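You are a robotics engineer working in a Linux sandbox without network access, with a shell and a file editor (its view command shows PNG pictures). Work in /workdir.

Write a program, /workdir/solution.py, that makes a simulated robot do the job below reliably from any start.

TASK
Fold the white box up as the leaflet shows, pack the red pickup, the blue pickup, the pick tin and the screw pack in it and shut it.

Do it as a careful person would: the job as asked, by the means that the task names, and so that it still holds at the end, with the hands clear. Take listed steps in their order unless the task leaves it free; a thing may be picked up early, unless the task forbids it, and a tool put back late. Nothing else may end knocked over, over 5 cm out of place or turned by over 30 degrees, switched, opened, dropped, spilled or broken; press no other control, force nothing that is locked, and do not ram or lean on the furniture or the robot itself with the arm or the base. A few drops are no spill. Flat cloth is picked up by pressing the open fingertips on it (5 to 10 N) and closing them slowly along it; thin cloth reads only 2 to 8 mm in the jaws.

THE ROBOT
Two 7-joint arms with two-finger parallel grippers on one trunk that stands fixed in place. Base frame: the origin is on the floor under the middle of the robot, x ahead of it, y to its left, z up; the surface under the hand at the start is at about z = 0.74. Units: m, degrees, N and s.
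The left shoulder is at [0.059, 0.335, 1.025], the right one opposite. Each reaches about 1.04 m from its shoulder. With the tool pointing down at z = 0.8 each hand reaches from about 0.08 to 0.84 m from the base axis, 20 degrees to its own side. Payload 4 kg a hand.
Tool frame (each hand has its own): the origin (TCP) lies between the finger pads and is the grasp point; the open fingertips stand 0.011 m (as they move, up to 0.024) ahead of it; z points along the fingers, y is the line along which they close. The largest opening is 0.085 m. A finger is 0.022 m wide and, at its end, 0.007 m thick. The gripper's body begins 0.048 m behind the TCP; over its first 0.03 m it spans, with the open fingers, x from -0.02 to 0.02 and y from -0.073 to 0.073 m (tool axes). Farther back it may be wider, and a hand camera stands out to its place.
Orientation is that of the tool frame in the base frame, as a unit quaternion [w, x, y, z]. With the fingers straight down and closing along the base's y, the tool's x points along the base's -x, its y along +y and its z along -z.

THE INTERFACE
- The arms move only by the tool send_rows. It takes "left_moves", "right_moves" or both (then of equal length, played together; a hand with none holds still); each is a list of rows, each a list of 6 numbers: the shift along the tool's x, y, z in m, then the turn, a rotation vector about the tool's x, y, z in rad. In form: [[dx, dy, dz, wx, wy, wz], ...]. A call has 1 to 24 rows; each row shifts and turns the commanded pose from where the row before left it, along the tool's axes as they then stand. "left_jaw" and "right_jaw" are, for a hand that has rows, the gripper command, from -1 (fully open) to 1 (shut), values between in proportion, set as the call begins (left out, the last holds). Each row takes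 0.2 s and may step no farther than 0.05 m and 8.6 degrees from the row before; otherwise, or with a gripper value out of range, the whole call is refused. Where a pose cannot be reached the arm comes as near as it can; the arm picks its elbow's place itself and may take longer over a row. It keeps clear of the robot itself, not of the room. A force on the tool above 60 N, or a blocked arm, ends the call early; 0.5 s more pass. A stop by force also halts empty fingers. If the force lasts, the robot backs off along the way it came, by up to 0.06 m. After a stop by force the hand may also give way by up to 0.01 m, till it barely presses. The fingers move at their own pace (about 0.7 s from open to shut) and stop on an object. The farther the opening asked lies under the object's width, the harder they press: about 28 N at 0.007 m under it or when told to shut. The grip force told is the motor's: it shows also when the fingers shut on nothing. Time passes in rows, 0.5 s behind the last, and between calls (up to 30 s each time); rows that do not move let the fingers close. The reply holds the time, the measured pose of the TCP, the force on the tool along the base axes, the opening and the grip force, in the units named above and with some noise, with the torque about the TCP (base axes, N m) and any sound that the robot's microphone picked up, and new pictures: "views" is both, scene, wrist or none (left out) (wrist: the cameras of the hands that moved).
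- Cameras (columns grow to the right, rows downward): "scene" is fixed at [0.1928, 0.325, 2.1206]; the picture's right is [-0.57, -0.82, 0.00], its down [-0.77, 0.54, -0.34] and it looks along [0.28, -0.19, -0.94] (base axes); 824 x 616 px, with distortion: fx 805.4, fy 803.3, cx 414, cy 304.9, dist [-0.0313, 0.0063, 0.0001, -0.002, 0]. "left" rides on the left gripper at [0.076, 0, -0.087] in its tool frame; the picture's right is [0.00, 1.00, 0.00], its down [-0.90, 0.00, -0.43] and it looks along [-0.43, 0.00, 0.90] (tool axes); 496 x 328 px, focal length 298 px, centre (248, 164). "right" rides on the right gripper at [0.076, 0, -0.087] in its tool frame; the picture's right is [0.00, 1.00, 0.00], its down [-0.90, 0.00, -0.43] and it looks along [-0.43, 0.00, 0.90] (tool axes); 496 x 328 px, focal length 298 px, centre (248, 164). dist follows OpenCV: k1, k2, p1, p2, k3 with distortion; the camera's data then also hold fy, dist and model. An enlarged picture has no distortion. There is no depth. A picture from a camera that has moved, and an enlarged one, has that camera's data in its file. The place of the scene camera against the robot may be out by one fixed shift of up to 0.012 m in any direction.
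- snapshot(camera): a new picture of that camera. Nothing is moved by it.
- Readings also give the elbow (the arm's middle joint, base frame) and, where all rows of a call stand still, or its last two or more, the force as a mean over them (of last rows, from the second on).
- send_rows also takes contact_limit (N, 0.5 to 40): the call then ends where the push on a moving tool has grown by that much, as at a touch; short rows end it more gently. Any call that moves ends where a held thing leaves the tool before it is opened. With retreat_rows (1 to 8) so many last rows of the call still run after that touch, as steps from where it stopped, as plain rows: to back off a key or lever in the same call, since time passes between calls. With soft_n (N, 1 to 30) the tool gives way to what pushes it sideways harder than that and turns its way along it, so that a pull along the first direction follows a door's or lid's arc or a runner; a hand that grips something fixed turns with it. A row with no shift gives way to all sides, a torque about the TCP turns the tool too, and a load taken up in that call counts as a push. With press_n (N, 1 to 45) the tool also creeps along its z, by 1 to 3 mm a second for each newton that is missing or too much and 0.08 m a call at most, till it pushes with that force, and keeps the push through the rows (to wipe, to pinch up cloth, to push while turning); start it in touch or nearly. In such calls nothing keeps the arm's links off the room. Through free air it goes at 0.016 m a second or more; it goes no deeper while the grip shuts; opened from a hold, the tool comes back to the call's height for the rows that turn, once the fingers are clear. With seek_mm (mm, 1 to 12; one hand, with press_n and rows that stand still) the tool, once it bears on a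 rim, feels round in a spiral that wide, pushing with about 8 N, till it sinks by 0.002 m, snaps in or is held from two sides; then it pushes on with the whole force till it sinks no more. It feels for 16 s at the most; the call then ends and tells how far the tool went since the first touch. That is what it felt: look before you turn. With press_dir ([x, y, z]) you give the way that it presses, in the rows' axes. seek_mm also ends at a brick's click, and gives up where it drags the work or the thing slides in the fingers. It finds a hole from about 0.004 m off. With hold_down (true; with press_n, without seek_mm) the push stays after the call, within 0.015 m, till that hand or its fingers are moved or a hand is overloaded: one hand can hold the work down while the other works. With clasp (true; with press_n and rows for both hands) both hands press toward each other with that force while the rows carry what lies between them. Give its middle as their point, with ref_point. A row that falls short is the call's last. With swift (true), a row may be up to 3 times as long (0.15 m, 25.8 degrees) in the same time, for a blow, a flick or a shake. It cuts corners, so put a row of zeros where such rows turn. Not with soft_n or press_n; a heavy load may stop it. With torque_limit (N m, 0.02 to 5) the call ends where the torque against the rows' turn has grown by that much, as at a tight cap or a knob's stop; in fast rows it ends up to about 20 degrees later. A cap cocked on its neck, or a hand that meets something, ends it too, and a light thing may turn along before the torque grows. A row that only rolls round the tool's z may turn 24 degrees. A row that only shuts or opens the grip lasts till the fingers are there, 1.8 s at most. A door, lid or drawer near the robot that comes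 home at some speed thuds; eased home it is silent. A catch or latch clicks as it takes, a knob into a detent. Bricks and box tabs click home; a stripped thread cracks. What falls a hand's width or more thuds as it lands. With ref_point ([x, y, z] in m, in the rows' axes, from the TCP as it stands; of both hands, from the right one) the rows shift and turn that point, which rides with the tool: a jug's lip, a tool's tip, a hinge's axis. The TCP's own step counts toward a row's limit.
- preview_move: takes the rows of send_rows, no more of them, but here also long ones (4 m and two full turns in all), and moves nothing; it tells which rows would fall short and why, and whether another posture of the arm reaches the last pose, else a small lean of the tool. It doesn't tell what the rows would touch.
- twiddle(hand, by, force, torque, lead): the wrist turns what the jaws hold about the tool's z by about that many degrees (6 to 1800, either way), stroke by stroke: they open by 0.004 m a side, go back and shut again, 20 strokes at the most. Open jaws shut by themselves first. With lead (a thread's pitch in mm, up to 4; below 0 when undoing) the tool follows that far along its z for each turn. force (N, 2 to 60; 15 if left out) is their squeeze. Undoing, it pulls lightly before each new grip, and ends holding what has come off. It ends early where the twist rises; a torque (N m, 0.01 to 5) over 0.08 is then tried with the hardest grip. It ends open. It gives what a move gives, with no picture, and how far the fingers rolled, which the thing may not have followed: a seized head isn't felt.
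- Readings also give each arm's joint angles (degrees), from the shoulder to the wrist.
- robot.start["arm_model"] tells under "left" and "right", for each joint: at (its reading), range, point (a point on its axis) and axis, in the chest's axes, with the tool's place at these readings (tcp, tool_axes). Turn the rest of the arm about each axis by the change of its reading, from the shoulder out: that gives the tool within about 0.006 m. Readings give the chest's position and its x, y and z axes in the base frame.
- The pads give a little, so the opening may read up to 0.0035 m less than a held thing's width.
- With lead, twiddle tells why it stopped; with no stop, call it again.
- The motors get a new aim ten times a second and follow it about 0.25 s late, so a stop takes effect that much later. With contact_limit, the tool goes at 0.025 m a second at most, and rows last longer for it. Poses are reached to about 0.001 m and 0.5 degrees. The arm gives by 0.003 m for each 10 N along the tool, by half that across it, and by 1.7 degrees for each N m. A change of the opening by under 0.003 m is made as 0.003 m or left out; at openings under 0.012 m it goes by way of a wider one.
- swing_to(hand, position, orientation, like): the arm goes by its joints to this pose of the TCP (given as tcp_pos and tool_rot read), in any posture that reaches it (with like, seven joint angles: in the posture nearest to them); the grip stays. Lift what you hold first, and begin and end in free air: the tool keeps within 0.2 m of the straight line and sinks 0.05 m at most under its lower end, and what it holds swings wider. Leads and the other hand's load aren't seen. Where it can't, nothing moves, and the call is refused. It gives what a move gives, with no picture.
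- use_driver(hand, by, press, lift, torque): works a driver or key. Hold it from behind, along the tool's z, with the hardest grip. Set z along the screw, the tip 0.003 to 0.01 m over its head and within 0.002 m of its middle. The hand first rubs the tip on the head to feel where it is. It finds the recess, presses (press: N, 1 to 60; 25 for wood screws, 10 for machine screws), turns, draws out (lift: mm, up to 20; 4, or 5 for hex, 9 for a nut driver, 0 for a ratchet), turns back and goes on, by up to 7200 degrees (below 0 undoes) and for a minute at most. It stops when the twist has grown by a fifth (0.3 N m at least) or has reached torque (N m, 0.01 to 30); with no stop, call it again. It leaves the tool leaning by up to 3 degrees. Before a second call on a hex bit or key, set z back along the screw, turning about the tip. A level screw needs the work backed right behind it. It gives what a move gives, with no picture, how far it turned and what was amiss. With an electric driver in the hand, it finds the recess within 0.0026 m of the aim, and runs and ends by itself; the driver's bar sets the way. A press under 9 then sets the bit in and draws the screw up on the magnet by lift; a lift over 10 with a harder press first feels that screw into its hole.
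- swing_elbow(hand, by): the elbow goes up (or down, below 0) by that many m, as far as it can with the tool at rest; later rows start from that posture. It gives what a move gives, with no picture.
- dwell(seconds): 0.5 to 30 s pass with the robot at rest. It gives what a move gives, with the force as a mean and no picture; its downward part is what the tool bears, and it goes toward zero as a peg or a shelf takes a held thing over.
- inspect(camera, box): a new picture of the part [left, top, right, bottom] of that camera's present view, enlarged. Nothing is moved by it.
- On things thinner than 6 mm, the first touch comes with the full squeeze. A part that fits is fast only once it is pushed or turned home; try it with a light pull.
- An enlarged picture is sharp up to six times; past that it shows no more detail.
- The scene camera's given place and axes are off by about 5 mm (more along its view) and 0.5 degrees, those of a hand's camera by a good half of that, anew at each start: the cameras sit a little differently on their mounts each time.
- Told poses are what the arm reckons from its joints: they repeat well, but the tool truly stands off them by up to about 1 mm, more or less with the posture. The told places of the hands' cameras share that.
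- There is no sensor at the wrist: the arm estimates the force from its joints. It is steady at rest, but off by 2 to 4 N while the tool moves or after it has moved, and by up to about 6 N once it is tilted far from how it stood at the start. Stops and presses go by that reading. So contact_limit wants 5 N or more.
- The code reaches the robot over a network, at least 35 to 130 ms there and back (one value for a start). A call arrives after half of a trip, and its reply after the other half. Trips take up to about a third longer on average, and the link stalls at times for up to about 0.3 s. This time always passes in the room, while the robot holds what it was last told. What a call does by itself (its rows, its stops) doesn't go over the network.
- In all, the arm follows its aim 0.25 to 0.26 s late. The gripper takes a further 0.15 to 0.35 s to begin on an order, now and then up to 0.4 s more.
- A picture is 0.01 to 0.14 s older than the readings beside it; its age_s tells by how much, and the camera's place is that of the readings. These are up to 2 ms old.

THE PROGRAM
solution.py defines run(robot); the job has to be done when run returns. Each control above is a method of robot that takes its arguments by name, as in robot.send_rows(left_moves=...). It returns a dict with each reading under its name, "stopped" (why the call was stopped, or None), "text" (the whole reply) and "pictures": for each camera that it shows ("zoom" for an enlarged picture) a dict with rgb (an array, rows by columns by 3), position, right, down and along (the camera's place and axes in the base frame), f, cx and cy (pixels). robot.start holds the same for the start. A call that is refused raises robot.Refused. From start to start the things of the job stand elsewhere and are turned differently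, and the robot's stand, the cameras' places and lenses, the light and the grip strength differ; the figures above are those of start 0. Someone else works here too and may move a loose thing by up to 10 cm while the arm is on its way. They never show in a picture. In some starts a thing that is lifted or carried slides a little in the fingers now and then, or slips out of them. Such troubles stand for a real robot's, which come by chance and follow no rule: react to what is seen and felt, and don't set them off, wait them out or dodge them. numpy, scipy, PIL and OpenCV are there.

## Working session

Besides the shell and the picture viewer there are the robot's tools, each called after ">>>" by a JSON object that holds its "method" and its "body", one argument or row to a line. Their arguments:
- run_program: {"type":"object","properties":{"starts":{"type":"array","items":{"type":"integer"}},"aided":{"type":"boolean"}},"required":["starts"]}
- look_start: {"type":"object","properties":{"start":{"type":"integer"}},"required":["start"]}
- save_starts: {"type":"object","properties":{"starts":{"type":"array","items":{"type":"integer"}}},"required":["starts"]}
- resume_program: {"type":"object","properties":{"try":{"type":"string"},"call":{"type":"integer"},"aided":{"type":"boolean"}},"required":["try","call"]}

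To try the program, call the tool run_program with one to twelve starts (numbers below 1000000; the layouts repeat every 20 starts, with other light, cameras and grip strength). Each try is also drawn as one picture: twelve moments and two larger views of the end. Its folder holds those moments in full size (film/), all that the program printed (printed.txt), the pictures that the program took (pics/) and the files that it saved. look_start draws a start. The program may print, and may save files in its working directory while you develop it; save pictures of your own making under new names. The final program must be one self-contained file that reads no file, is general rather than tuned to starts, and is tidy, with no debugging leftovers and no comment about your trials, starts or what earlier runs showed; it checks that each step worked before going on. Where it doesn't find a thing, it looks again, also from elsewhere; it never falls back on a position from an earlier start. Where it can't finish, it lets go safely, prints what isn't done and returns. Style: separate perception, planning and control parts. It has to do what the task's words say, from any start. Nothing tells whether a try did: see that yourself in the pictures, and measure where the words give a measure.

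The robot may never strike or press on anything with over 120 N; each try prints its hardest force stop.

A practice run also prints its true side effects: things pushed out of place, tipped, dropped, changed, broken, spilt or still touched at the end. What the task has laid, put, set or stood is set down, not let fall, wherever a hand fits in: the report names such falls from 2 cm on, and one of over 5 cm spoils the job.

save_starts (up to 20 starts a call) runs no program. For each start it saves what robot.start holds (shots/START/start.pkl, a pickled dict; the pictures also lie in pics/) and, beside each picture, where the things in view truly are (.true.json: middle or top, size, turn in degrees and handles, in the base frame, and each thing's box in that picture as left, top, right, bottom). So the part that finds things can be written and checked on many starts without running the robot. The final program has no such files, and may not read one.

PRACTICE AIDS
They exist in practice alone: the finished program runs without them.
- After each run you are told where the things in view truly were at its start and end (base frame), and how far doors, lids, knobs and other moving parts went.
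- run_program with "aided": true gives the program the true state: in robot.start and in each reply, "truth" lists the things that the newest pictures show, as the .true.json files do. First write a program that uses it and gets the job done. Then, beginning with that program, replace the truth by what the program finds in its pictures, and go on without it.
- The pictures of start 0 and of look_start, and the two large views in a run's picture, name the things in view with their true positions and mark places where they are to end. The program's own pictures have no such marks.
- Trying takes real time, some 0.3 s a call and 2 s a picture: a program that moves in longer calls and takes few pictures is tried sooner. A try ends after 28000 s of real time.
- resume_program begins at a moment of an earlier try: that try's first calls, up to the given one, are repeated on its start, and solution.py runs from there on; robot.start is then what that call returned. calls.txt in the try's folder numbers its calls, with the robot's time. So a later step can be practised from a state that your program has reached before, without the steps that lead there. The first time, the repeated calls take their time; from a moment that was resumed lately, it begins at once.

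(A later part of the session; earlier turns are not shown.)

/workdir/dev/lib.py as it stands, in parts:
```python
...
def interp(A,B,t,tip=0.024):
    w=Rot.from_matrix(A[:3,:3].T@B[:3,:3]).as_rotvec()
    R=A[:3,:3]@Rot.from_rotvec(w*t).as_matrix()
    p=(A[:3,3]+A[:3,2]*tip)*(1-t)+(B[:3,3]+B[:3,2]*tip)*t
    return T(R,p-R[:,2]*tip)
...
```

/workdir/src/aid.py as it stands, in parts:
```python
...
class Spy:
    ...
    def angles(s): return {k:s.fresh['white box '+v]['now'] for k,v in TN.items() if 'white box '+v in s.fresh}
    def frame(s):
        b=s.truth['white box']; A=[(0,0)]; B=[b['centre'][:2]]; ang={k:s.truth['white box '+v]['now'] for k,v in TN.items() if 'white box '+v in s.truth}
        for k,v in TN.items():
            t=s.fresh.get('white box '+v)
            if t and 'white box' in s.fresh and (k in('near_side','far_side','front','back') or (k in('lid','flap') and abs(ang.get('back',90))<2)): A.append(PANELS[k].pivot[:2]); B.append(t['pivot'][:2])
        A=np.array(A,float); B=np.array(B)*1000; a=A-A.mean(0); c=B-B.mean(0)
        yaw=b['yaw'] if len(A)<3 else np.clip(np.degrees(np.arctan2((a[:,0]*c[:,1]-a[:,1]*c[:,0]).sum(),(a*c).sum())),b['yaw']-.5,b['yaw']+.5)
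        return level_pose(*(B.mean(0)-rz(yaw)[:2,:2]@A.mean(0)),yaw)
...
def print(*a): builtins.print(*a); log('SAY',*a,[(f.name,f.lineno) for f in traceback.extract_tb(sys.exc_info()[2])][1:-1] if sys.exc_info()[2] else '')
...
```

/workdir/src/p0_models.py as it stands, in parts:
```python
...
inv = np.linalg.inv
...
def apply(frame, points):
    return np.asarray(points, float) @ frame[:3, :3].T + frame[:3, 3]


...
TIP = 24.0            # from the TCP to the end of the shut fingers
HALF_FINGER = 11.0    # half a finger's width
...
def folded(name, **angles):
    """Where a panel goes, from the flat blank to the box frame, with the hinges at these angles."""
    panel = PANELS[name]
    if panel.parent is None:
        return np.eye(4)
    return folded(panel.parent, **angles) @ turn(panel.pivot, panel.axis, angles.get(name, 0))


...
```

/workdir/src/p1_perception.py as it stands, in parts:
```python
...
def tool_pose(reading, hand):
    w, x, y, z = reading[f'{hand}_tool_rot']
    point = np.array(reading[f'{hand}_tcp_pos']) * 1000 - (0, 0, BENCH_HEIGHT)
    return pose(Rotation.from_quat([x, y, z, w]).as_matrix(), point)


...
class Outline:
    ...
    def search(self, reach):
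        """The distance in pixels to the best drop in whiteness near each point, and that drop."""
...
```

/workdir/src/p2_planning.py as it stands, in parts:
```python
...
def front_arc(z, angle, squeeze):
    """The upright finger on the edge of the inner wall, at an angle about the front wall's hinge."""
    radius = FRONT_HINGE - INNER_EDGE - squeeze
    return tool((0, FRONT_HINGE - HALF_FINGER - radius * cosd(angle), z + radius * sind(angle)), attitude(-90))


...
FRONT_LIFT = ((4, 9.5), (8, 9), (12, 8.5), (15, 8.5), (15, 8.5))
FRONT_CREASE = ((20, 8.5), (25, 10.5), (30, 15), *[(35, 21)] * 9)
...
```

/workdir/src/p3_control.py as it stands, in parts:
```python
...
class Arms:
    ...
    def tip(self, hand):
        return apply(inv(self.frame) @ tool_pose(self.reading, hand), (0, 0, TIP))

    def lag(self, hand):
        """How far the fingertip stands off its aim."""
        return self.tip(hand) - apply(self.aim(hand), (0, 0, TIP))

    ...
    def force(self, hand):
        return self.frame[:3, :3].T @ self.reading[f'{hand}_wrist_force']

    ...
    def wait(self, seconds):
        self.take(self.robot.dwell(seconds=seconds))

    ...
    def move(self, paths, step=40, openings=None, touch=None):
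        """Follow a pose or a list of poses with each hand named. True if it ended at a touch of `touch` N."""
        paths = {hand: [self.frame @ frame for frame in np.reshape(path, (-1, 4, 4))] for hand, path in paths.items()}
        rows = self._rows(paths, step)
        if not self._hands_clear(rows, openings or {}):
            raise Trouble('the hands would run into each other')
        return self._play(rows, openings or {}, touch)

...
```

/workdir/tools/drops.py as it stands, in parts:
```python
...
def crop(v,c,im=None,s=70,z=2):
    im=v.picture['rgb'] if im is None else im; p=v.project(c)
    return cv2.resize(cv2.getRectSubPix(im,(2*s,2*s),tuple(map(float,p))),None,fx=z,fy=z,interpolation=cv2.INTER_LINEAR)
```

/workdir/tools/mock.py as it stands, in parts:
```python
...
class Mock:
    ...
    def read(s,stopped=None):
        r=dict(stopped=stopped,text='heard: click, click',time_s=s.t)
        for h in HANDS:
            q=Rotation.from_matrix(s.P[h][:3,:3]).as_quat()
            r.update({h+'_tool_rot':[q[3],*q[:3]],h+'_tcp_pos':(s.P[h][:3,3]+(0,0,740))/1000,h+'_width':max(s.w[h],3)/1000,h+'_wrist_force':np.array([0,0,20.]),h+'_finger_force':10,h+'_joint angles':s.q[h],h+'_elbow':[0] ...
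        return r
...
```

```bash
cd /workdir && sed -n 108,250p src/p1_perception.py; sed -n 300,375p src/p1_perception.py
```

```text
class Grid:
    """A top view of a part of the bench; rows run along y and columns along x."""

    def __init__(self, low, high, cell):
        self.low, self.cell = np.array(low, float), cell
        self.points = np.stack(np.meshgrid(np.arange(low[0], high[0], cell), np.arange(low[1], high[1], cell)), -1)
        self.shape = self.points.shape[:2]

    def cells(self, points):
        return (np.asarray(points, float)[..., :2] - self.low) / self.cell

    def at(self, image, points):
        cells = np.round(self.cells(points)).astype(int)
        return image[np.clip(cells[..., 1], 0, self.shape[0] - 1), np.clip(cells[..., 0], 0, self.shape[1] - 1)]

    def drawn(self, polygons, margin=0):
        image = np.zeros(self.shape, np.uint8)
        for polygon in polygons:
            cv2.fillPoly(image, [np.round(self.cells(polygon) * 16).astype(np.int32)], 1, shift=4)
        return self.distance(image > 0) <= margin

    def distance(self, mask):
        """How far each cell is from the mask."""
        return cv2.distanceTransform((~mask).astype(np.uint8), cv2.DIST_L2, cv2.DIST_MASK_PRECISE) * self.cell

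    def seen(self, view, colour, z=0.0):
        """Where the view shows that colour at height z, and where it shows the bench at all."""
        pixels = view.project(raised(self.points, z))
        clear = view.sample(view.clear, pixels) > 0.99
        return (view.sample(view.masks[colour], pixels) > 0.5) & clear, clear


BENCH = Grid((60, -620), (1060, 860), 4)


def blank_polygons(frame):
    return [apply(frame, raised(panel.outline)) for panel in PANELS.values()]


def find_blank(views):
    """The rough pose of the flat blank anywhere on the bench, or None."""
    card, seen = np.sum([BENCH.seen(view, 'card', 3) for view in views], axis=0)
    evidence = ((2 * card - seen) / np.maximum(seen, 1)).astype(np.float32)
    stamp = Grid((-280, -280), (281, 281), BENCH.cell)
    border = stamp.shape[0] // 2
    evidence = np.pad(evidence, border)
    best_score, best = 0.9, None
    for yaw in range(-180, 180, 3):
        centred = pose(rz(yaw)) @ shift(y=-64)
        polygons = blank_polygons(centred)
        inside = stamp.drawn(polygons)
        around = stamp.drawn(polygons, 20) & ~inside
        template = (inside / inside.sum() - around / around.sum()).astype(np.float32)
        _, score, _, (column, row) = cv2.minMaxLoc(cv2.matchTemplate(evidence, template, cv2.TM_CCORR))
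        if score > best_score:
            best_score, best = score, shift(*BENCH.points[row, column]) @ centred
    return best


def find_item(view, name, near=None, radius=160):
    """A thing that stands upright on the bench or the box's floor, or None."""
    kind = ITEMS[name]
    grid = Grid((120, -560), (1000, 500), 2.5) if near is None else Grid(near[:2] - radius, near[:2] + radius, 1)
    frame = find_tin(view, *kind.size[1:], grid) if kind.round else find_block(view, kind.colour, *kind.size, grid)
    return None if frame is None else Item(name, frame)


def find_tin(view, width, height, grid):
    """The tin is known by its black label within a golden rim."""
    def mean(mask, inner, outer):
        ticks = np.arange(-int(outer / grid.cell), int(outer / grid.cell) + 1) * grid.cell
        radius = np.hypot(*np.meshgrid(ticks, ticks))
        ring = ((radius >= inner) & (radius <= outer)).astype(np.float32)
        return cv2.filter2D(mask.astype(np.float32), -1, ring / ring.sum(), borderType=cv2.BORDER_CONSTANT)

    black, clear = grid.seen(view, 'black', height)
    gold, _ = grid.seen(view, 'yellowish', height)
    score = mean(black, 9, LABEL_RADIUS) - mean(black, LABEL_RADIUS + 1, width / 2 - 2)
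    score[(mean(gold, LABEL_RADIUS + 1, width / 2 - 1) < 0.3) | (mean(clear, 0, LABEL_RADIUS + 4) < 0.98)] = 0
    if score.max() < 0.3:
        return None
    peak = norm(grid.points - grid.points.reshape(-1, 2)[score.argmax()], axis=2) < 6
    return level_pose(*np.average(grid.points[peak], 0, np.maximum(score[peak] - 0.8 * score.max(), 0)), 0)


def find_block(view, colour, length, width, height, grid):
    """A block of one colour stands where its outlines at the heights of its top and its foot overlap."""
    tops, clear = grid.seen(view, colour, height)
    feet, _ = grid.seen(view, colour, 2)
    hidden = grid.distance(~clear) < 2 * grid.cell
    best_error, best = 16, None
    for outline in blobs(tops, grid):
        top = cv2.fillConvexPoly(np.zeros(grid.shape, np.uint8), outline, 1) > 0
        for foot_outline in blobs(feet, grid):
            both = top & (cv2.fillConvexPoly(np.zeros(grid.shape, np.uint8), foot_outline, 1) > 0)
            if both.sum() * grid.cell ** 2 < 0.5 * length * width or (both & hidden).any():
                continue
            centre, sides, yaw = cv2.minAreaRect(grid.points[both].astype(np.float32))
            error = abs(max(sides) + grid.cell - length) + abs(min(sides) + grid.cell - width)
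            if error < best_error:
                best_error, best = error, level_pose(*centre, yaw + 90 * (sides[1] > sides[0]))
    return best


def blobs(mask, grid, least=1000):
    """Convex outlines, in cells, of the mask's patches that are about as large as a thing to pack."""
    size = int(5 / grid.cell) | 1
    mask = cv2.morphologyEx(mask.astype(np.uint8), cv2.MORPH_CLOSE, np.ones((size, size), np.uint8))
    hulls = [cv2.convexHull(c) for c in cv2.findContours(mask, cv2.RETR_EXTERNAL, cv2.CHAIN_APPROX_SIMPLE)[0]]
    return [hull for hull in hulls if least < cv2.contourArea(hull) * grid.cell ** 2 < 8000]


SILHOUETTE_LEVEL = 15.0
COMPASS = np.array([cosd(np.arange(0, 360, 15)), sind(np.arange(0, 360, 15))])


def silhouette(view, name, near, radius):
    """The patch of a thing's colour that is nearest to a point, as it falls on a level plane, or None."""
    grid = Grid(near[:2] - radius, near[:2] + radius, radius / 180)
    mask = opened(grid.seen(view, ITEMS[name].colour, SILHOUETTE_LEVEL)[0], int(3 / grid.cell) | 1)
    outlines = [grid.low + grid.cell * hull[:, 0] for hull in blobs(mask, grid, 600)]
    return min(outlines, key=lambda outline: norm(outline.mean(0) - near[:2]), default=None)


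class Silhouettes:
    """How well a thing's pose, given by its middle and a rotation vector, suits what some views show of it."""

    def __init__(self, name, views, outlines, carton):
        self.eyes = np.array([view.eye()[:3, 3] for view in outlines])[:, None]
        self.extents = np.array([(outline @ COMPASS).max(0) + 0.5 for outline in outlines.values()])
        self.depths, self.unhidden = {}, []
        for view in views:
            clear = view.clear_of_walls(carton)
            background = (view.masks['wood'] * (view in outlines) + view.masks['card']) * clear
            self.depths[view] = cv2.distanceTransform(background.astype(np.uint8), cv2.DIST_L2, 3)
            if view in outlines:
                beyond = outlines[view][(outlines[view] @ COMPASS).argmax(0)] + 4 * COMPASS.T
                self.unhidden.extend(view.sample(clear, view.project(raised(beyond, SILHOUETTE_LEVEL))[None])[0])
        item = Item(name, np.eye(4))
        self.body = np.concatenate([rim([item.outline()], 15) + (0, 0, side * item.height / 2) for side in (-1, 1)])

    def points(self, values):
        return self.body @ cv2.Rodrigues(values[3:])[0].T + values[:3]
        across = unit(np.cross((0, 0, 1), up))
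        along = np.cross(across, up)
    elif abs(across[2]) > abs(up[2]) + 0.15:
        across, width, height = up, height, width
    across = across * np.copysign(1, np.cross(along, across)[2])
    frame = pose(np.c_[along, across, np.cross(along, across)], middle)
    if frame[2, 2] > cosd(10):
        frame = pose(rz(yaw_of(frame)), (*middle[:2], height / 2 if middle[2] < height / 2 + 8 else middle[2]))
    return Item(name, frame @ shift(z=-height / 2), (length, width, height))


def opened(mask, size):
    """The mask without its parts that are narrower than so many cells."""
    return cv2.morphologyEx(mask.astype(np.uint8), cv2.MORPH_OPEN, np.ones((size, size), np.uint8)) > 0


class Bench:
    """The bench top as seen from several sides: its extent and what stands on it besides the job's things."""

    def __init__(self, views, blank, items):
        votes, seen = np.sum([BENCH.seen(view, 'wood') for view in views], axis=0)
        x, y = BENCH.points[..., 0], BENCH.points[..., 1]
        surely_wood = opened(votes > 0.55 * seen, 2)
        self.front = x[:, surely_wood.sum(0) * BENCH.cell > 150].min()
        self.wall = y[surely_wood.sum(1) * BENCH.cell > 100].max()
        own = BENCH.drawn(blank_polygons(blank), 10) | BENCH.drawn([item.footprint() for item in items], 18)
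        blocked = opened((~(surely_wood | own) & (x > self.front + 10)) | (y > self.wall), 2)
        tall = opened(blocked, 22)
        self.room = BENCH.distance(blocked)
        self.headroom = BENCH.distance(tall)


def dotted(line, spacing=6.0):
    """Points along a chain of straight edges, clear of the corners, and the edges' directions there."""
    points, along = [], []
    for start, end in zip(np.array(line[:-1], float), np.array(line[1:], float)):
        count = int(norm(end - start) / spacing)
        points += [start + (end - start) * (k + 0.5) / count for k in range(count)]
        along += [unit(end - start)] * count
    return raised(np.reshape(points, (-1, 2)), HALF_CARD), raised(np.reshape(along, (-1, 2)))


def cut_edges(name):
    """Points on a panel's cut edges, with the direction that leads off the card."""
    panel = PANELS[name]
    points, along = (np.concatenate(part) for part in zip(*map(dotted, panel.cuts or [[]])))
    outward = np.cross(along, (0, 0, 1))
    if name != 'base':
        outline = np.float32(panel.outline)
        inward = [cv2.pointPolygonTest(outline, tuple(p[:2]), False) > 0 for p in points + 1.5 * outward]
        outward[np.array(inward, bool)] *= -1
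    return points, outward


BLANK_GRID = Grid((-145, -190), (145, 320), 1)
PANEL_MAPS = {name: BLANK_GRID.drawn([panel.outline], 1) for name, panel in PANELS.items()}
CUT_EDGES = {name: cut_edges(name) for name in PANELS}
CREASES = {name: dotted([panel.outline[0], panel.outline[-1]])[0] for name, panel in PANELS.items() if name != 'base'}


class Outline:
    """The points of the box's edges that a view should show, and the way off the card at each."""

    def __init__(self, view, places):
        self.view, self.places = view, places
        self.eye = view.eye()[:3, 3]
        cuts = [self._cut_edge(name) for name in PANELS]
        folds = [self._fold(name) for name in CREASES]
        panels, points, along, outward = (np.concatenate(part) for part in zip(*cuts, *folds))
        is_fold = np.arange(len(points)) >= sum(len(cut[0]) for cut in cuts)
        pixels = view.project(points)
        tangents = view.project(points + along) - pixels
        normals = tangents[:, ::-1] * (1, -1) / np.maximum(norm(tangents, axis=1, keepdims=True), 1e-6)
        normals *= np.sign(np.sum((view.project(points + outward) - pixels) * normals, axis=1, keepdims=True))
        shown = (view.sample(view.clear, pixels[None])[0] > 0.99) & (norm(tangents, axis=1) > 0.25)
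        shown &= ~self._meets_card(points, 0, 0.985) & ~(is_fold & self._meets_card(points + 3 * outward, 0, np.inf))
```

```bash
cd /workdir && python3 - <<'EOF'
import glob,re,collections
rows=[]
for f in sorted(glob.glob('runs/0[789]*_start*/log.txt')):
    t=open(f).read(); m=re.search(r'choose_folding_site \[(\S+) (\S+) .*wall (\S+)',t)
    if not m: continue
    best={}
    for l in t.split('\n'):
        e=re.search(r' E(0\.\d+)',l)
        if e:
            fn=l.split()[1].split(':')[0]; best[fn]=max(best.get(fn,0),float(e.group(1)))
    if len(best)<8: continue
    wall=float(m.group(3)); top=sorted(best.items(),key=lambda x:-x[1])[:3]
    rows.append((wall-1000*top[0][1],f.split('/')[1],m.group(1),m.group(2),wall,top))
rows.sort()
for r in rows[:22]: print(f'{r[0]:.0f}',*r[1:])
print(len(rows))
EOF
ls -d runs/0[89]*_start{18,38,58}
```

```text
66 093_start58 354.0 128.2 596.0 [('lock_inner_wall', 0.53), ('raise_front', 0.52), ('press_tabs_home', 0.5)]
76 089_start58 354.0 148.1 596.0 [('roll_inner_wall', 0.52), ('raise_front', 0.51), ('press_tabs_home', 0.5)]
120 088_start46 394.0 269.2 700.0 [('fold_lid_part', 0.58), ('fold_front_ears', 0.5), ('raise_front', 0.5)]
148 089_start56 454.0 87.5 548.0 [('pinch_lid', 0.4), ('fold_front_ears', 0.38), ('raise_front', 0.38)]
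170 093_start23 502.0 169.0 600.0 [('fold_front_ears', 0.43), ('raise_front', 0.43), ('lock_inner_wall', 0.43)]
180 081_start51 570.0 100.9 600.0 [('pinch_lid', 0.42), ('fold_lid_part', 0.39), ('fold_front_ears', 0.38)]
180 093_start46 394.0 269.2 700.0 [('raise_front', 0.52), ('lock_inner_wall', 0.52), ('fold_front_ears', 0.51)]
186 088_start32 478.0 85.6 596.0 [('pinch_lid', 0.41), ('fold_lid_part', 0.39), ('fold_front_ears', 0.38)]
190 088_start52 478.0 85.5 600.0 [('pinch_lid', 0.41), ('fold_front_ears', 0.38), ('raise_front', 0.38)]
200 088_start44 410.0 67.3 600.0 [('pinch_lid', 0.4), ('survey', 0.38), ('fold_lid_part', 0.37)]
208 081_start50 454.0 187.9 648.0 [('fold_front_ears', 0.44), ('raise_front', 0.44), ('roll_inner_wall', 0.44)]
218 089_start57 526.0 117.1 648.0 [('pinch_lid', 0.43), ('fold_front_ears', 0.4), ('raise_front', 0.4)]
230 089_start59 442.0 209.7 700.0 [('fold_front_ears', 0.47), ('raise_front', 0.47), ('roll_inner_wall', 0.47)]
240 081_start49 462.0 209.4 700.0 [('fold_front_ears', 0.46), ('raise_front', 0.46), ('roll_inner_wall', 0.46)]
250 081_start48 538.0 212.9 700.0 [('drag_blank', 0.45), ('fold_front_ears', 0.45), ('raise_front', 0.45)]
250 089_start60 558.0 212.6 700.0 [('fold_front_ears', 0.45), ('raise_front', 0.45), ('roll_inner_wall', 0.45)]
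254 089_start53 494.0 267.8 744.0 [('fold_front_ears', 0.49), ('raise_front', 0.49), ('roll_inner_wall', 0.49)]
256 081_start47 538.0 187.8 696.0 [('fold_front_ears', 0.44), ('raise_front', 0.43), ('roll_inner_wall', 0.43)]
256 089_start47 538.0 187.9 696.0 [('fold_front_ears', 0.44), ('raise_front', 0.44), ('roll_inner_wall', 0.44)]
256 093_start47 538.0 187.9 696.0 [('fold_front_ears', 0.44), ('raise_front', 0.44), ('lock_inner_wall', 0.44)]
260 089_start55 502.0 195.3 700.0 [('fold_front_ears', 0.44), ('raise_front', 0.44), ('roll_inner_wall', 0.44)]
260 093_start54 526.0 192.6 700.0 [('fold_front_ears', 0.44), ('raise_front', 0.44), ('lock_inner_wall', 0.44)]
25
runs/089_start58
runs/093_start58ls: cannot access 'runs/0[89]*_start18': No such file or directory
ls: cannot access 'runs/0[89]*_start38': No such file or directory
```

```bash
cd /workdir && ./mk last=4 && echo ok
```

```text
ok
```

>>> {"method": "run_program", "body": {
  "starts": [78],
  "aided": true
}}

```text
start 78: the program ran to its end; ended at 596 s after 243 calls; force stops 0; side effects: none; picture: runs/097_start78/film.png
truly, at the start (base frame, m): white box middle [0.379, 0.129, 0.741], turned 3.0 degrees; red pickup middle [0.281, -0.121, 0.75], turned 131.0 degrees; white box inside top [0.379, 0.131, 0.743], turned 3.0 degrees; blue pickup middle [0.324, -0.251, 0.75], turned -91.0 degrees; pick tin middle [0.583, -0.21, 0.749], turned 43.0 degrees; screw pack middle [0.471, -0.182, 0.749], turned 174.0 degrees; box leaflet middle [0.622, 0.109, 0.873], turned -90.0 degrees; jack socket middle [0.545, -0.39, 0.755], turned -96.0 degrees; cream dome knob middle [0.5, -0.325, 0.749], turned 90.0 degrees; control pot middle [0.479, -0.39, 0.756], turned -85.0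 degrees; white box right side middle [0.49, 0.134, 0.741], turned to 0.0 degrees (shut 90.0, open 0.0); cream dome knob middle [0.43, -0.325, 0.749], turned 90.0 degrees; control pot middle [0.409, -0.388, 0.756], turned -102.0 degrees; white box right front ear middle [0.494, 0.031, 0.741], turned to -0.0 degrees (shut 90.0, open 0.0); control plate leaflet middle [0.694, -0.55, 0.873], turned -90.0 degrees; white box right back ear middle [0.485, 0.234, 0.741], turned to 0.0 degrees (shut 90.0, open 0.0)
truly, at the end (base frame, m): white box middle [0.358, 0.116, 0.741], turned 2.0 degrees; red pickup middle [0.281, -0.121, 0.75], turned 131.0 degrees; white box inside top [0.358, 0.118, 0.743], turned 2.0 degrees; pick tin middle [0.583, -0.21, 0.749], turned 43.0 degrees; screw pack middle [0.471, -0.182, 0.749], turned 174.0 degrees; white box left front ear middle [0.302, 0.041, 0.766], turned to 89.6 degrees (shut 90.0, open 0.0); white box wall top middle [0.36, 0.043, 0.79], turned to 79.4 degrees (shut 90.0, open 0.0); white box inner wall middle [0.36, 0.047, 0.767], turned to 99.6 degrees (shut 90.0, open 0.0); white box front wall middle [0.36, 0.04, 0.766], turned to 89.5 degrees (shut 90.0, open 0.0); white box left side middle [0.271, 0.114, 0.766], turned to 88.8 degrees (shut 90.0, open 0.0); white box left back ear middle [0.268, 0.214, 0.765], turned to -0.7 degrees (shut 90.0, open 0.0); white box right side middle [0.445, 0.119, 0.766], turned to 88.8 degrees (shut 90.0, open 0.0); white box back wall middle [0.355, 0.217, 0.742], turned to 0.1 degrees (shut 90.0, open 0.0); white box right back ear middle [0.443, 0.219, 0.765], turned to -0.7 degrees (shut 90.0, open 0.0); white box lid middle [0.353, 0.312, 0.742], turned to -0.2 degrees (shut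 90.0, open 0.0); white box left lid wing middle [0.252, 0.313, 0.742], turned to 0.0 degrees (shut 90.0, open 0.0)
truly, parts that move: white box right side turns from 90 (shut) to 0 (open) degrees: 0 at the start, 0 to 138.2 on the way, 88.8 at the end; white box right front ear turns from 90 (shut) to 0 (open) degrees: -0 at the start, -7.7 to 134.7 on the way, 89.6 at the end; white box right back ear turns from 90 (shut) to 0 (open) degrees: 0 at the start, -7.7 to 0 on the way, -0.7 at the end; white box back wall turns from 90 (shut) to 0 (open) degrees: -0 at the start, -0 to 1.3 on the way, 0.1 at the end; white box lid turns from 90 (shut) to 0 (open) degrees: 0 at the start, -0.2 to 0 on the way, -0.2 at the end; white box right lid wing turns from 90 (shut) to 0 (open) degrees: 0 at the start, 0 to 0 on the way, 0 at the end; white box inner wall turns from 90 (shut) to 0 (open) degrees: 0 at the start, -0.3 to 110.6 on the way, 99.6 at the end; white box left back ear turns from 90 (shut) to 0 (open) degrees: 0 at the start, -7.7 to 0 on the way, -0.7 at the end
Trouble while trying to raise the front wall and lock the inner wall: the arm was stopped (stopped in row 2 (left hand): the arm was blocked (upper arm on something outside); the commanded pose is now the measured one).
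DONE
```

```bash
cd /workdir && grep -n "PLAN\|STEP\|SAY\|STOP.*block" runs/097_start78/log.txt | cut -c1-220; grep " E0\." runs/097_start78/log.txt | awk '{for(i=1;i<=NF;i++) if($i ~ /^E0\./){e=$i; j=$(i-1); s=$(i-2)}; print $1,$2,$4,$5,$6,s,j,e}' | sed -n 8,75p; python3 - <<'EOF'
import json
for n in ('163','183'):
    print(open(f'/workdir/runs/096_start78/pics/{n}_right.json').read()[:0])
EOF
```

```text
1:STEP 0 find the box and the things call 0 t=0 real=0
10:STEP 1 lay the blank out with room around it call 38 t=73 real=39
11:  PLAN choose_folding_site [354.0 129.0 0.0] [] from [379.8 129.0 2.3] front 204 wall 600
24:STEP 2 fold the sides up call 58 t=121 real=72
62:STEP 3 fold the front ears in call 111 t=274 real=212
75:STEP 4 raise the front wall and lock the inner wall call 128 t=333 real=275
109:168 raise_front:1847 l [1.8 48.7 9.6] e[2 -1 -0] F[-1 0 2] w0 s299 J-37,-56,12,158 E0.54 STOP  row 2 (left hand): the arm was blocked (upper arm on something outsid
110:SAY Trouble while trying to raise the front wall and lock the inner wall: the arm was stopped (stopped in row 2 (left hand): the arm was blocked (upper arm on something outside); the commanded pose is now the measure
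111:169 let_go:2176 l [359.3 174.6 12.5] e[2 0 -0] F[-1 -0 1] w0 s300 J-36,-55,13,157 E0.53 STOP  row 2 (left hand): the arm was blocked; the commanded pose is now the
50 drag_blank:1755 [358.1 379.2 3.6] s260 J6,12,-1,84 E0.34
51 drag_blank:1756 [353.8 379.1 19.6] s264 J5,12,4,84 E0.34
52 drag_blank:1758 [-0.7 249.9 109.8] s299 J-3,8,28,88 E0.35
55 drag_blank:1758 [-20.9 40.5 236.8] s329 J-1,27,45,-67 E0.38
61 fold_side:1771 [38.2 12.0 17.2] s336 J-6,-75,37,167 E0.38
64 fold_side:1775 [38.0 12.4 9.2] s337 J-7,-77,36,170 E0.39
65 fold_side:1775 [37.9 12.4 9.2] s337 J-7,-77,36,170 E0.39
66 fold_side:1775 [37.9 12.4 9.1] s338 J-7,-77,36,170 E0.39
67 lift_side:1792 [-145.7 -0.5 0.0] s333 J-8,-78,36,172 E0.39
69 lift_side:1798 [-152.2 -0.8 1.8] s338 J-7,-77,36,170 E0.39
70 lift_side:1792 [-145.7 -0.5 -0.2] s331 J-8,-79,36,173 E0.40
72 lift_side:1798 [-152.0 -0.6 2.0] s338 J-7,-77,36,170 E0.39
77 fold_side:1783 [37.4 12.7 42.1] s336 J-6,-71,38,161 E0.38
79 fold_side:1785 [37.9 12.6 109.7] s345 J-3,-60,46,145 E0.36
82 fold_side:1785 [-21.0 39.8 237.1] s333 J-2,27,45,-68 E0.37
89 fold_side:1771 [151.8 0.0 7.8] s500 J-1,1,40,154 E0.22
91 fold_side:1773 [151.7 0.3 0.3] s500 J-1,2,39,154 E0.22
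95 lift_side:1792 [144.4 0.6 5.1] s478 J-1,2,34,152 E0.22
96 lift_side:1796 [134.7 1.1 29.9] s473 J-1,3,37,152 E0.23
97 lift_side:1798 [150.1 -0.4 2.0] s498 J-1,2,39,154 E0.22
98 fold_side:1778 [131.0 0.2 24.1] s479 J-2,2,38,152 E0.23
99 fold_side:1779 [71.8 -0.5 26.8] s429 J-1,2,33,149 E0.22
101 fold_side:1782 [117.9 0.2 70.6] s481 J-3,2,45,152 E0.24
103 fold_side:1785 [118.5 0.0 109.9] s493 J-2,1,51,153 E0.24
108 fold_side:1785 [-20.9 40.0 237.2] s333 J-1,28,45,-68 E0.37
114 fold_front_ears:1809 [0.2 50.1 17.4] s302 J-8,-75,35,175 E0.43
115 fold_front_ears:1809 [-0.0 49.7 9.4] s303 J-19,-72,26,174 E0.48
116 fold_front_ears:1809 [-0.1 49.6 9.3] s303 J-23,-71,24,173 E0.49
117 fold_front_ears:1809 [-0.1 49.6 9.3] s303 J-24,-70,23,172 E0.50
131 raise_front:1847 [1.5 51.8 9.3] s302 J-26,-68,21,170 E0.50
132 raise_front:1847 [1.2 51.5 9.2] s302 J-28,-66,20,168 E0.51
133 raise_front:1847 [1.3 51.4 9.2] s302 J-29,-66,19,168 E0.51
149 raise_front:1847 [1.4 51.3 9.5] s300 J-33,-64,16,165 E0.53
150 raise_front:1847 [1.4 51.2 9.4] s300 J-34,-63,15,164 E0.53
151 raise_front:1847 [1.5 51.2 9.1] s300 J-34,-61,14,163 E0.53
167 raise_front:1847 [2.3 49.9 9.3] s300 J-36,-58,13,160 E0.54
168 raise_front:1847 [1.8 48.7 9.6] s299 J-37,-56,12,158 E0.54
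169 let_go:2176 [359.3 174.6 12.5] s300 J-36,-55,13,157 E0.53
172 take_stock:1645 [-2.4 51.0 228.7] s360 J-29,-40,59,122 E0.38
175 take_stock:1645 [-20.9 79.8 296.9] s366 J-3,20,56,-53 E0.41
183 raise_front:1847 [-0.6 49.9 17.8] s299 J-12,-76,32,175 E0.44
184 raise_front:1847 [-0.1 49.5 9.5] s300 J-24,-74,22,174 E0.49
185 raise_front:1847 [-0.1 49.4 9.5] s300 J-26,-73,21,174 E0.50
186 raise_front:1847 [-0.2 49.4 9.4] s300 J-28,-72,20,173 E0.50
202 raise_front:1847 [0.7 51.0 9.4] s300 J-30,-70,17,170 E0.51
203 raise_front:1847 [0.7 50.9 9.3] s300 J-32,-69,16,170 E0.52
204 raise_front:1847 [0.5 50.9 9.3] s300 J-32,-69,16,170 E0.52
218 lock_inner_wall:1877 [0.8 51.2 9.5] s299 J-33,-67,15,167 E0.52
219 lock_inner_wall:1877 [0.9 51.0 9.4] s299 J-34,-66,14,167 E0.53
220 lock_inner_wall:1877 [0.9 50.9 9.4] s299 J-35,-65,13,166 E0.53
236 lock_inner_wall:1886 [-0.1 49.5 45.6] s298 J-34,-55,20,151 E0.50
238 fold_front:1837 [-0.1 49.8 110.3] s308 J-31,-48,34,138 E0.45
241 fold_front:1837 [-20.8 40.4 237.3] s339 J-5,28,46,-70 E0.37
```

```bash
cd /workdir && python3 - <<'EOF'
from PIL import Image
d='runs/096_start78/film/'
fs=['07_277s.png','08_352s.png','09_470s.png']
ims=[Image.open(d+f).convert('RGB') for f in fs]
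w,h=ims[0].size; print(w,h)
sheet=Image.new('RGB',(1500,420))
for i,im in enumerate(ims): sheet.paste(im.crop((int(w*.38),int(h*.25),int(w*.78),int(h*.70))).resize((500,420)),(500*i,0))
sheet.save('/tmp/a.png')
EOF
```

```text
640 400
```

View /tmp/a.png

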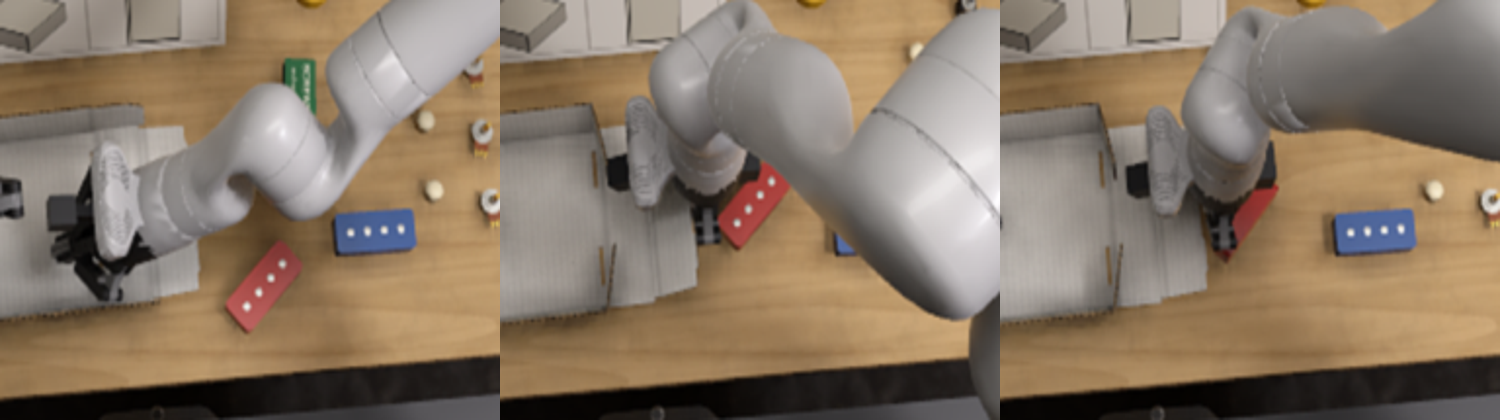

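```bash
cd /workdir && ./ps 097 . 170 | sed -n 75,108p; echo ...; ./ps 097 . 170 | sed -n 121,160p
```

```text
STEP 4 raise the front wall and lock the inner wall call 128 t=333 real=275
129 raise_front:1844 r [0 -192 7] e[1 0 0] F[1 -2 1] w0 
130 raise_front:1845 r [0 -192 -0] e[0 0 0] F[-0 -2 1] w0 STOP row 7 (right hand): changed by as much as was asked; the commanded p
131 raise_front:1847 l [1 51 9] e[1 2 7] F[1 4 21] w0 
132 raise_front:1847 l [1 51 9] e[1 2 9] F[0 7 31] w0 
133 raise_front:1847 l [1 51 9] e[1 1 9] F[0 6 30] w0 
134 crease_wall_top:1863 r [0 -187 0] e[0 -9 0] F[-1 -17 3] w0 
135 crease_wall_top:1867 r [0 -183 22] e[0 -8 -1] F[-2 -13 1] w0 fr=3 top=10 in=10
136 crease_wall_top:1869 r [0 -152 45] e[0 -0 -0] F[0 -4 -0] w0 fr=1 top=-0 in=-0
137 crease_wall_top:1870 r [0 -178 63] e[0 -0 0] F[0 -1 -0] w0 
138 raise_front:1849 r [-0 -198 9] e[-0 1 1] F[-0 -2 -1] w0 
139 raise_front:1850 r [-0 -168 8] e[-0 -1 1] F[-1 -5 3] w0 
141 raise_front:1852 r [0 -62 77] e[0 0 0] F[-0 -2 0] w0 
143 raise_front:1855 r [0 -185 75] e[0 -0 -0] F[-0 1 -2] w0 
144 raise_front:1857 r [-0 -80 207] e[-0 0 0] F[-1 -1 -1] w85 
 FIT 146_raise_front moved [-0 -2 0] fr=2 top=-2 err [-0 -1 -0] true ns=76 fs=75 nfe=78 ffe=78
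147 raise_front:1844 r [0 -192 6] e[0 1 -0] F[1 -1 0] w0 
148 raise_front:1845 r [-0 -192 -0] e[-0 0 0] F[1 0 1] w0 STOP row 6 (right hand): changed by as much as was asked; the commanded p
149 raise_front:1847 l [1 51 9] e[1 1 7] F[2 3 22] w0 
150 raise_front:1847 l [1 51 9] e[1 1 9] F[1 6 31] w0 
151 raise_front:1847 l [1 51 9] e[1 1 8] F[1 8 30] w0 
152 crease_wall_top:1863 r [0 -187 -0] e[0 -10 -0] F[-0 -18 6] w0 
153 crease_wall_top:1867 r [-0 -184 22] e[-0 -8 -1] F[0 -12 0] w0 fr=4 top=9 in=9
154 crease_wall_top:1869 r [-0 -151 46] e[-0 1 1] F[-1 -2 -1] w0 fr=0 top=-0 in=-0
155 crease_wall_top:1870 r [-0 -177 63] e[-1 0 0] F[-1 1 0] w0 
156 raise_front:1849 r [0 -198 8] e[0 1 -0] F[0 0 0] w0 
157 raise_front:1850 r [0 -167 9] e[0 -0 1] F[1 -1 -0] w0 
159 raise_front:1852 r [0 -62 77] e[0 0 1] F[-1 -2 0] w0 
161 raise_front:1855 r [-0 -184 75] e[-0 0 0] F[-0 -0 -1] w0 
162 raise_front:1857 r [-0 -81 207] e[-1 -0 0] F[-1 -2 2] w85 
 FIT 164_raise_front moved [-0 -2 -0] fr=2 top=-2 err [-0 -1 -0] true ns=76 fs=75 nfe=78 ffe=78
165 raise_front:1844 r [-0 -192 7] e[-0 0 0] F[-1 1 2] w0 
166 raise_front:1845 r [0 -191 -0] e[1 2 0] F[0 -1 2] w0 STOP row 7 (right hand): changed by as much as was asked; the commanded p
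167 raise_front:1847 l [2 49 9] e[2 -0 6] F[1 5 17] w0 
...
184 raise_front:1847 l [-0 49 9] e[-0 -1 7] F[1 -1 21] w0 
185 raise_front:1847 l [-0 49 9] e[-0 -1 10] F[1 0 28] w0 
186 raise_front:1847 l [-0 49 9] e[-0 -1 10] F[1 0 31] w0 
187 crease_wall_top:1863 r [-0 -188 -0] e[-1 -11 -0] F[-1 -14 5] w0 
188 crease_wall_top:1867 r [-0 -185 22] e[-1 -8 -1] F[1 -10 0] w0 fr=6 top=8 in=7
189 crease_wall_top:1869 r [-0 -154 45] e[-0 -1 -0] F[0 -4 1] w0 fr=0 top=-0 in=-0
190 crease_wall_top:1870 r [-0 -179 63] e[-0 -2 -0] F[-1 -1 -1] w0 
191 raise_front:1849 r [-0 -199 8] e[-0 -0 -0] F[-1 -2 -0] w0 
192 raise_front:1850 r [-0 -169 8] e[-1 -2 -0] F[1 -5 1] w0 
194 raise_front:1852 r [-0 -63 76] e[-1 -1 -0] F[-0 -2 -0] w0 
196 raise_front:1855 r [-0 -186 75] e[-0 -2 0] F[1 0 -1] w0 
197 raise_front:1857 r [-0 -81 207] e[-0 -1 -0] F[-1 -1 0] w85 
 FIT 199_raise_front moved [-1 -1 -0] fr=2 top=-1 err [-0 -1 -0] true ns=76 fs=75 nfe=77 ffe=78
200 raise_front:1844 r [-0 -194 5] e[-1 -1 -1] F[-0 -2 0] w0 
201 raise_front:1845 r [-0 -194 -0] e[-1 -1 0] F[-1 1 1] w0 STOP row 7 (right hand): changed by as much as was asked; the commanded p
202 raise_front:1847 l [0 51 9] e[1 1 7] F[1 5 24] w0 
203 raise_front:1847 l [0 50 9] e[1 1 8] F[1 7 30] w0 
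204 raise_front:1847 l [0 50 9] e[0 1 8] F[1 7 30] w0 
205 crease_wall_top:1863 r [-1 -187 -0] e[-1 -10 -0] F[-2 -15 5] w0 
206 crease_wall_top:1867 r [-0 -184 22] e[-1 -8 -1] F[1 -10 -0] w0 fr=5 top=8 in=8
207 crease_wall_top:1869 r [-0 -155 45] e[-1 -3 -0] F[-0 -5 1] w0 top=53 in=13
208 crease_wall_top:1870 r [-0 -178 63] e[-1 -1 1] F[1 1 -1] w0 fr=0 top=25 in=2
209 raise_front:1849 r [-0 -199 9] e[-1 -1 0] F[2 -1 2] w0 
210 raise_front:1850 r [-0 -168 8] e[-1 -1 -0] F[1 -3 -1] w0 
212 raise_front:1852 r [-0 -63 78] e[-0 -1 1] F[-0 -1 2] w0 nfe=88 ffe=88 fr=81 top=47 in=9
214 raise_front:1855 r [-1 -185 75] e[-1 -1 0] F[1 -1 -1] w0 nfe=78 fr=44 top=26 in=3
215 raise_front:1857 r [-0 -81 207] e[-0 -1 0] F[2 -2 -2] w85 ffe=78
 FIT 217_raise_front moved [-0 -2 0] fr=45 top=21 err [-0 -1 -0] true ns=75 fs=75 nfe=78 ffe=78 fr=44 in=3
218 lock_inner_wall:1877 l [0 51 9] e[1 1 7] F[2 5 24] w0 
219 lock_inner_wall:1877 l [0 51 9] e[1 1 8] F[2 6 30] w0 
220 lock_inner_wall:1877 l [0 50 9] e[1 1 8] F[2 6 29] w0 
221 lock_inner_wall:1878 r [-40 -183 54] e[-1 -1 -0] F[-1 0 0] w46 
222 lock_inner_wall:1879 r [-41 -104 77] e[-1 -0 0] F[-1 -3 0] w46 nfe=84 ffe=84 fr=72 top=34
224 lock_inner_wall:1880 r [-40 -68 27] e[-1 1 1] F[2 -0 4] w46 ns=88 fs=88 nfe=91 ffe=91 fr=89 top=81 in=48
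225 pinch_front:1894 r [-40 -63 24] e[-1 0 1] F[-1 -3 5] w37 top=88
226 pinch_front:1894 r [-40 -68 22] e[-1 1 2] F[2 0 6] w28 top=98 in=53
227 pinch_front:1894 r [-40 -70 22] e[-1 4 3] F[-0 4 7] w26 g15 in=60
228 pinch_front:1894 r [-40 -71 23] e[-1 3 3] F[-0 4 4] w21 g11 top=85 in=77
229 pinch_front:1894 r [-40 -72 23] e[-1 3 2] F[-1 2 3] w17 g12 top=75 in=92
230 pinch_front:1894 r [-40 -75 23] e[-1 0 1] F[-1 -1 3] w10 g23 top=69 in=111
```

```bash
cd /workdir
cat > dev/x3.py <<'EOF'
def experiment(job):
    arms=job.arms; R=job.robot
    z0=arms.tip('right')[2]; log('z0',z0)
    def state(tag):
        a=R.angles(); F=inv(arms.frame)@R.frame()
        P=F@folded('inner',front=a['front'],top=a['top'],inner=a['inner'])
        c=apply(inv(arms.frame)@tool_pose(arms.reading,'right'),(HALF_FINGER,0,TIP))-(0,0,z0)
        q=apply(inv(P),c)
        log('X',tag,f"fr{a['front']:.1f} top{a['top']:.1f} in{a['inner']:.1f} along{q[1]:.1f} height{q[2]:.2f} lag",fmt(arms.lag('right')),'F',fmt(arms.force('right')))
    def trial(tag,dz,squeeze,path,step,waits=0):
        z=z0+dz
        arms.move({'right':[front_arc(z,0,-5.5),front_arc(z,0,squeeze)]},step=3); state(tag+' push')
        slack=squeeze+arms.lag('right')[1]
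        arms.move({'right':[front_arc(z,a,d+slack) for a,d in path]},step=step); state(tag+' lift')
        for _ in range(waits): arms.wait(1); state(tag+' wait')
        arms.move({'right':[front_arc(z,8,-4),front_arc(z+3,0,-8)]},step=10)
    trial('std',0.3,9.5,FRONT_LIFT,4,3)
    trial('low',-0.7,9.5,FRONT_LIFT,4,0)
    trial('fast',0.3,9.5,((8,9),(15,8.5)),13,0)
    trial('slow',0.3,9.5,FRONT_LIFT,1.5,0)
    trial('hard',0.3,13,((4,13),(8,12.5),(12,11),(15,9.5)),4,0)
    trial('4deg',0.3,9.5,((4,9.5),),4,2)
    trial('8deg',0.3,9.5,((4,9.5),(8,9)),4,2)
EOF
./mk at=097:133 exp=dev/x3.py last=4
```

```text
resume 097_start78 call 133
```

>>> {"method": "resume_program", "body": {
  "try": "097_start78",
  "call": 133,
  "aided": true
}}

```text
start 78: the program ran to its end; ended at 394 s after 28 calls; force stops 0; side effects: order box is still touched; picture: runs/098_start78/film.png
truly, at the start (base frame, m): white box middle [0.379, 0.129, 0.741], turned 3.0 degrees; red pickup middle [0.281, -0.121, 0.75], turned 131.0 degrees; white box inside top [0.379, 0.131, 0.743], turned 3.0 degrees; blue pickup middle [0.324, -0.251, 0.75], turned -91.0 degrees; pick tin middle [0.583, -0.21, 0.749], turned 43.0 degrees; screw pack middle [0.471, -0.182, 0.749], turned 174.0 degrees; box leaflet middle [0.622, 0.109, 0.873], turned -90.0 degrees; jack socket middle [0.545, -0.39, 0.755], turned -96.0 degrees; cream dome knob middle [0.5, -0.325, 0.749], turned 90.0 degrees; control pot middle [0.479, -0.39, 0.756], turned -85.0 degrees; white box right side middle [0.49, 0.134, 0.741], turned to 0.0 degrees (shut 90.0, open 0.0); cream dome knob middle [0.43, -0.325, 0.749], turned 90.0 degrees; control pot middle [0.409, -0.388, 0.756], turned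 -102.0 degrees; white box right front ear middle [0.494, 0.031, 0.741], turned to -0.0 degrees (shut 90.0, open 0.0); control plate leaflet middle [0.694, -0.55, 0.873], turned -90.0 degrees; white box right back ear middle [0.485, 0.234, 0.741], turned to 0.0 degrees (shut 90.0, open 0.0)
truly, at the end (base frame, m): white box middle [0.359, 0.128, 0.741], turned 2.0 degrees; red pickup middle [0.281, -0.121, 0.75], turned 131.0 degrees; white box inside top [0.359, 0.129, 0.743], turned 2.0 degrees; blue pickup middle [0.324, -0.251, 0.75], turned -91.0 degrees; pick tin middle [0.583, -0.21, 0.749], turned 43.0 degrees; white box back wall middle [0.356, 0.229, 0.741], turned to 0.0 degrees (shut 90.0, open 0.0); white box inner wall middle [0.363, -0.027, 0.742], turned to 0.8 degrees (shut 90.0, open 0.0); white box wall top middle [0.363, 0.0, 0.742], turned to 0.7 degrees (shut 90.0, open 0.0); white box right back ear middle [0.449, 0.23, 0.765], turned to -0.7 degrees (shut 90.0, open 0.0); white box front wall middle [0.362, 0.027, 0.742], turned to 0.2 degrees (shut 90.0, open 0.0); white box left back ear middle [0.264, 0.225, 0.765], turned to -0.8 degrees (shut 90.0, open 0.0); white box right side middle [0.452, 0.13, 0.765], turned to 75.3 degrees (shut 90.0, open 0.0); white box left side middle [0.267, 0.125, 0.765], turned to 76.4 degrees (shut 90.0, open 0.0); white box left front ear middle [0.297, 0.047, 0.772], turned to 77.5 degrees (shut 90.0, open 0.0); white box lid middle [0.354, 0.324, 0.742], turned to -0.0 degrees (shut 90.0, open 0.0); white box right front ear middle [0.426, 0.05, 0.772], turned to 77.9 degrees (shut 90.0, open 0.0)
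truly, parts that move: white box right side turns from 90 (shut) to 0 (open) degrees: 0 at the start, 0 to 138.2 on the way, 75.3 at the end; white box right front ear turns from 90 (shut) to 0 (open) degrees: -0 at the start, -7.7 to 134.7 on the way, 77.9 at the end; white box right back ear turns from 90 (shut) to 0 (open) degrees: 0 at the start, -7.7 to 0 on the way, -0.7 at the end; white box back wall turns from 90 (shut) to 0 (open) degrees: -0 at the start, -0 to -0 on the way, 0 at the end; white box lid turns from 90 (shut) to 0 (open) degrees: 0 at the start, 0 to 0 on the way, -0 at the end; white box right lid wing turns from 90 (shut) to 0 (open) degrees: 0 at the start, 0 to 0 on the way, 0 at the end; white box inner wall turns from 90 (shut) to 0 (open) degrees: 0 at the start, 0 to 10.1 on the way, 0.8 at the end; white box left back ear turns from 90 (shut) to 0 (open) degrees: 0 at the start, -7.7 to 0 on the way, -0.8 at the end
DONE
```

```bash
cd /workdir && grep "^X\|^z0\|FAIL" $(ls -d runs/098_*)/log.txt
```

```text
z0 -0.1995199068618625
X std push fr-0.0 top0.0 in-0.0 along-177.5 height-0.17 lag [0.1 -9.3 -0.3] F [-1.6 -16.3 4.1]
X std lift fr3.8 top9.9 in9.3 along-177.4 height-0.10 lag [0.2 -8.0 -1.0] F [-0.9 -13.1 1.5]
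X std wait fr3.8 top9.9 in9.4 along-177.3 height-0.05 lag [0.2 -7.9 -0.9] F [-0.8 -13.0 1.5]
X std wait fr3.8 top9.9 in9.4 along-177.5 height-0.13 lag [0.2 -7.9 -0.9] F [-0.9 -13.0 1.5]
X std wait fr3.8 top9.9 in9.4 along-177.4 height-0.09 lag [0.2 -7.8 -0.9] F [-0.9 -12.9 1.5]
X low push fr0.2 top0.2 in0.3 along-177.7 height-0.92 lag [-0.1 -9.5 0.7] F [-0.9 -17.3 9.0]
X low lift fr3.1 top10.5 in10.0 along-176.9 height-0.89 lag [-0.2 -7.5 -1.1] F [0.1 -13.1 1.5]
X fast push fr-0.0 top0.2 in0.4 along-177.2 height-0.54 lag [0.1 -9.4 -0.2] F [-0.4 -15.6 3.2]
X fast lift fr4.3 top9.8 in9.2 along-176.9 height-0.48 lag [0.2 -7.8 -0.9] F [-0.9 -14.4 0.6]
X slow push fr0.0 top0.4 in0.6 along-177.5 height-1.12 lag [0.2 -9.7 -0.4] F [0.6 -17.5 4.5]
X slow lift fr5.1 top9.7 in9.1 along-176.7 height-0.74 lag [0.2 -7.3 -0.1] F [-0.9 -13.3 1.1]
X hard push fr0.0 top0.0 in-0.0 along-177.4 height-0.03 lag [0.2 -13.1 -0.1] F [2.5 -22.1 4.4]
X hard lift fr3.3 top10.6 in10.1 along-177.0 height0.17 lag [-0.4 -8.1 -0.4] F [0.0 -13.2 0.3]
X 4deg push fr0.1 top-0.2 in-0.0 along-177.5 height0.95 lag [-0.2 -9.7 0.8] F [0.7 -15.9 4.5]
X 4deg lift fr0.9 top1.6 in1.5 along-177.3 height0.89 lag [0.1 -9.5 -1.3] F [1.7 -14.5 -0.1]
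X 4deg wait fr0.9 top1.7 in1.6 along-177.4 height0.81 lag [0.1 -9.4 -1.2] F [1.7 -14.4 -0.1]
X 4deg wait fr0.9 top1.7 in1.6 along-177.5 height0.90 lag [0.1 -9.3 -1.1] F [1.9 -13.7 -0.1]
X 8deg push fr0.0 top0.6 in0.8 along-177.5 height-1.36 lag [-0.4 -9.8 -0.3] F [0.3 -15.8 3.1]
X 8deg lift fr3.5 top4.7 in4.2 along-176.7 height-1.43 lag [-0.3 -8.5 -0.6] F [-0.4 -12.4 -0.9]
X 8deg wait fr3.5 top4.7 in4.3 along-176.9 height-1.44 lag [-0.3 -8.4 -0.5] F [-0.4 -12.4 -0.9]
X 8deg wait fr3.5 top4.8 in4.3 along-176.8 height-1.51 lag [-0.3 -8.3 -0.5] F [-0.6 -12.3 -0.9]
```

```bash
cd /workdir && cat > dev/x3.py <<'EOF'
def experiment(job):
    arms=job.arms; R=job.robot
    z0=arms.tip('right')[2]; log('z0',z0)
    def state(tag):
        a=R.angles(); F=inv(arms.frame)@R.frame()
        P=F@folded('inner',front=a['front'],top=a['top'],inner=a['inner'])
        c=apply(inv(arms.frame)@tool_pose(arms.reading,'right'),(HALF_FINGER,0,TIP))-(0,0,z0)
        q=apply(inv(P),c); f=P[:3,:3].T@arms.force('right')
        log('X',tag,f"fr{a['front']:.1f} top{a['top']:.1f} in{a['inner']:.1f} along{q[1]:.1f} height{q[2]:.2f} lag",fmt(arms.lag('right')[1:]),'F',fmt(arms.force('right')[1:]),'NT',fmt(f[1:]))
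        return a
    def trial(tag,extra):
        z=z0+0.3; squeeze=9.5
        arms.move({'right':[front_arc(z,0,-5.5),front_arc(z,0,squeeze)]},step=3)
        slack=squeeze+arms.lag('right')[1]
        arms.move({'right':[front_arc(z,a,d+slack) for a,d in FRONT_LIFT]},step=4); state(f'{tag} lift slack{slack:.1f}')
        for ang in np.arange(16.5,35.1,1.5):
            d=np.interp(ang,(15,20,25,30,35),(8.5,8.5,10.5,15,21))+np.interp(ang,(15,20,30,35),(0,extra,extra,0))
            arms.move({'right':front_arc(z,ang,d+slack)},step=4); a=state(f'{tag} {ang}')
            if a['top']+a['inner']<8: break
        arms.move({'right':[front_arc(z,ang,-12),front_arc(z+3,0,-8)]},step=10)
        return a['top']+a['inner']>8
    for extra in (0,1.5,3,4.5):
        if trial(f'+{extra}',extra): break
EOF
./mk at=097:133 exp=dev/x3.py last=4
```

```text
resume 097_start78 call 133
```

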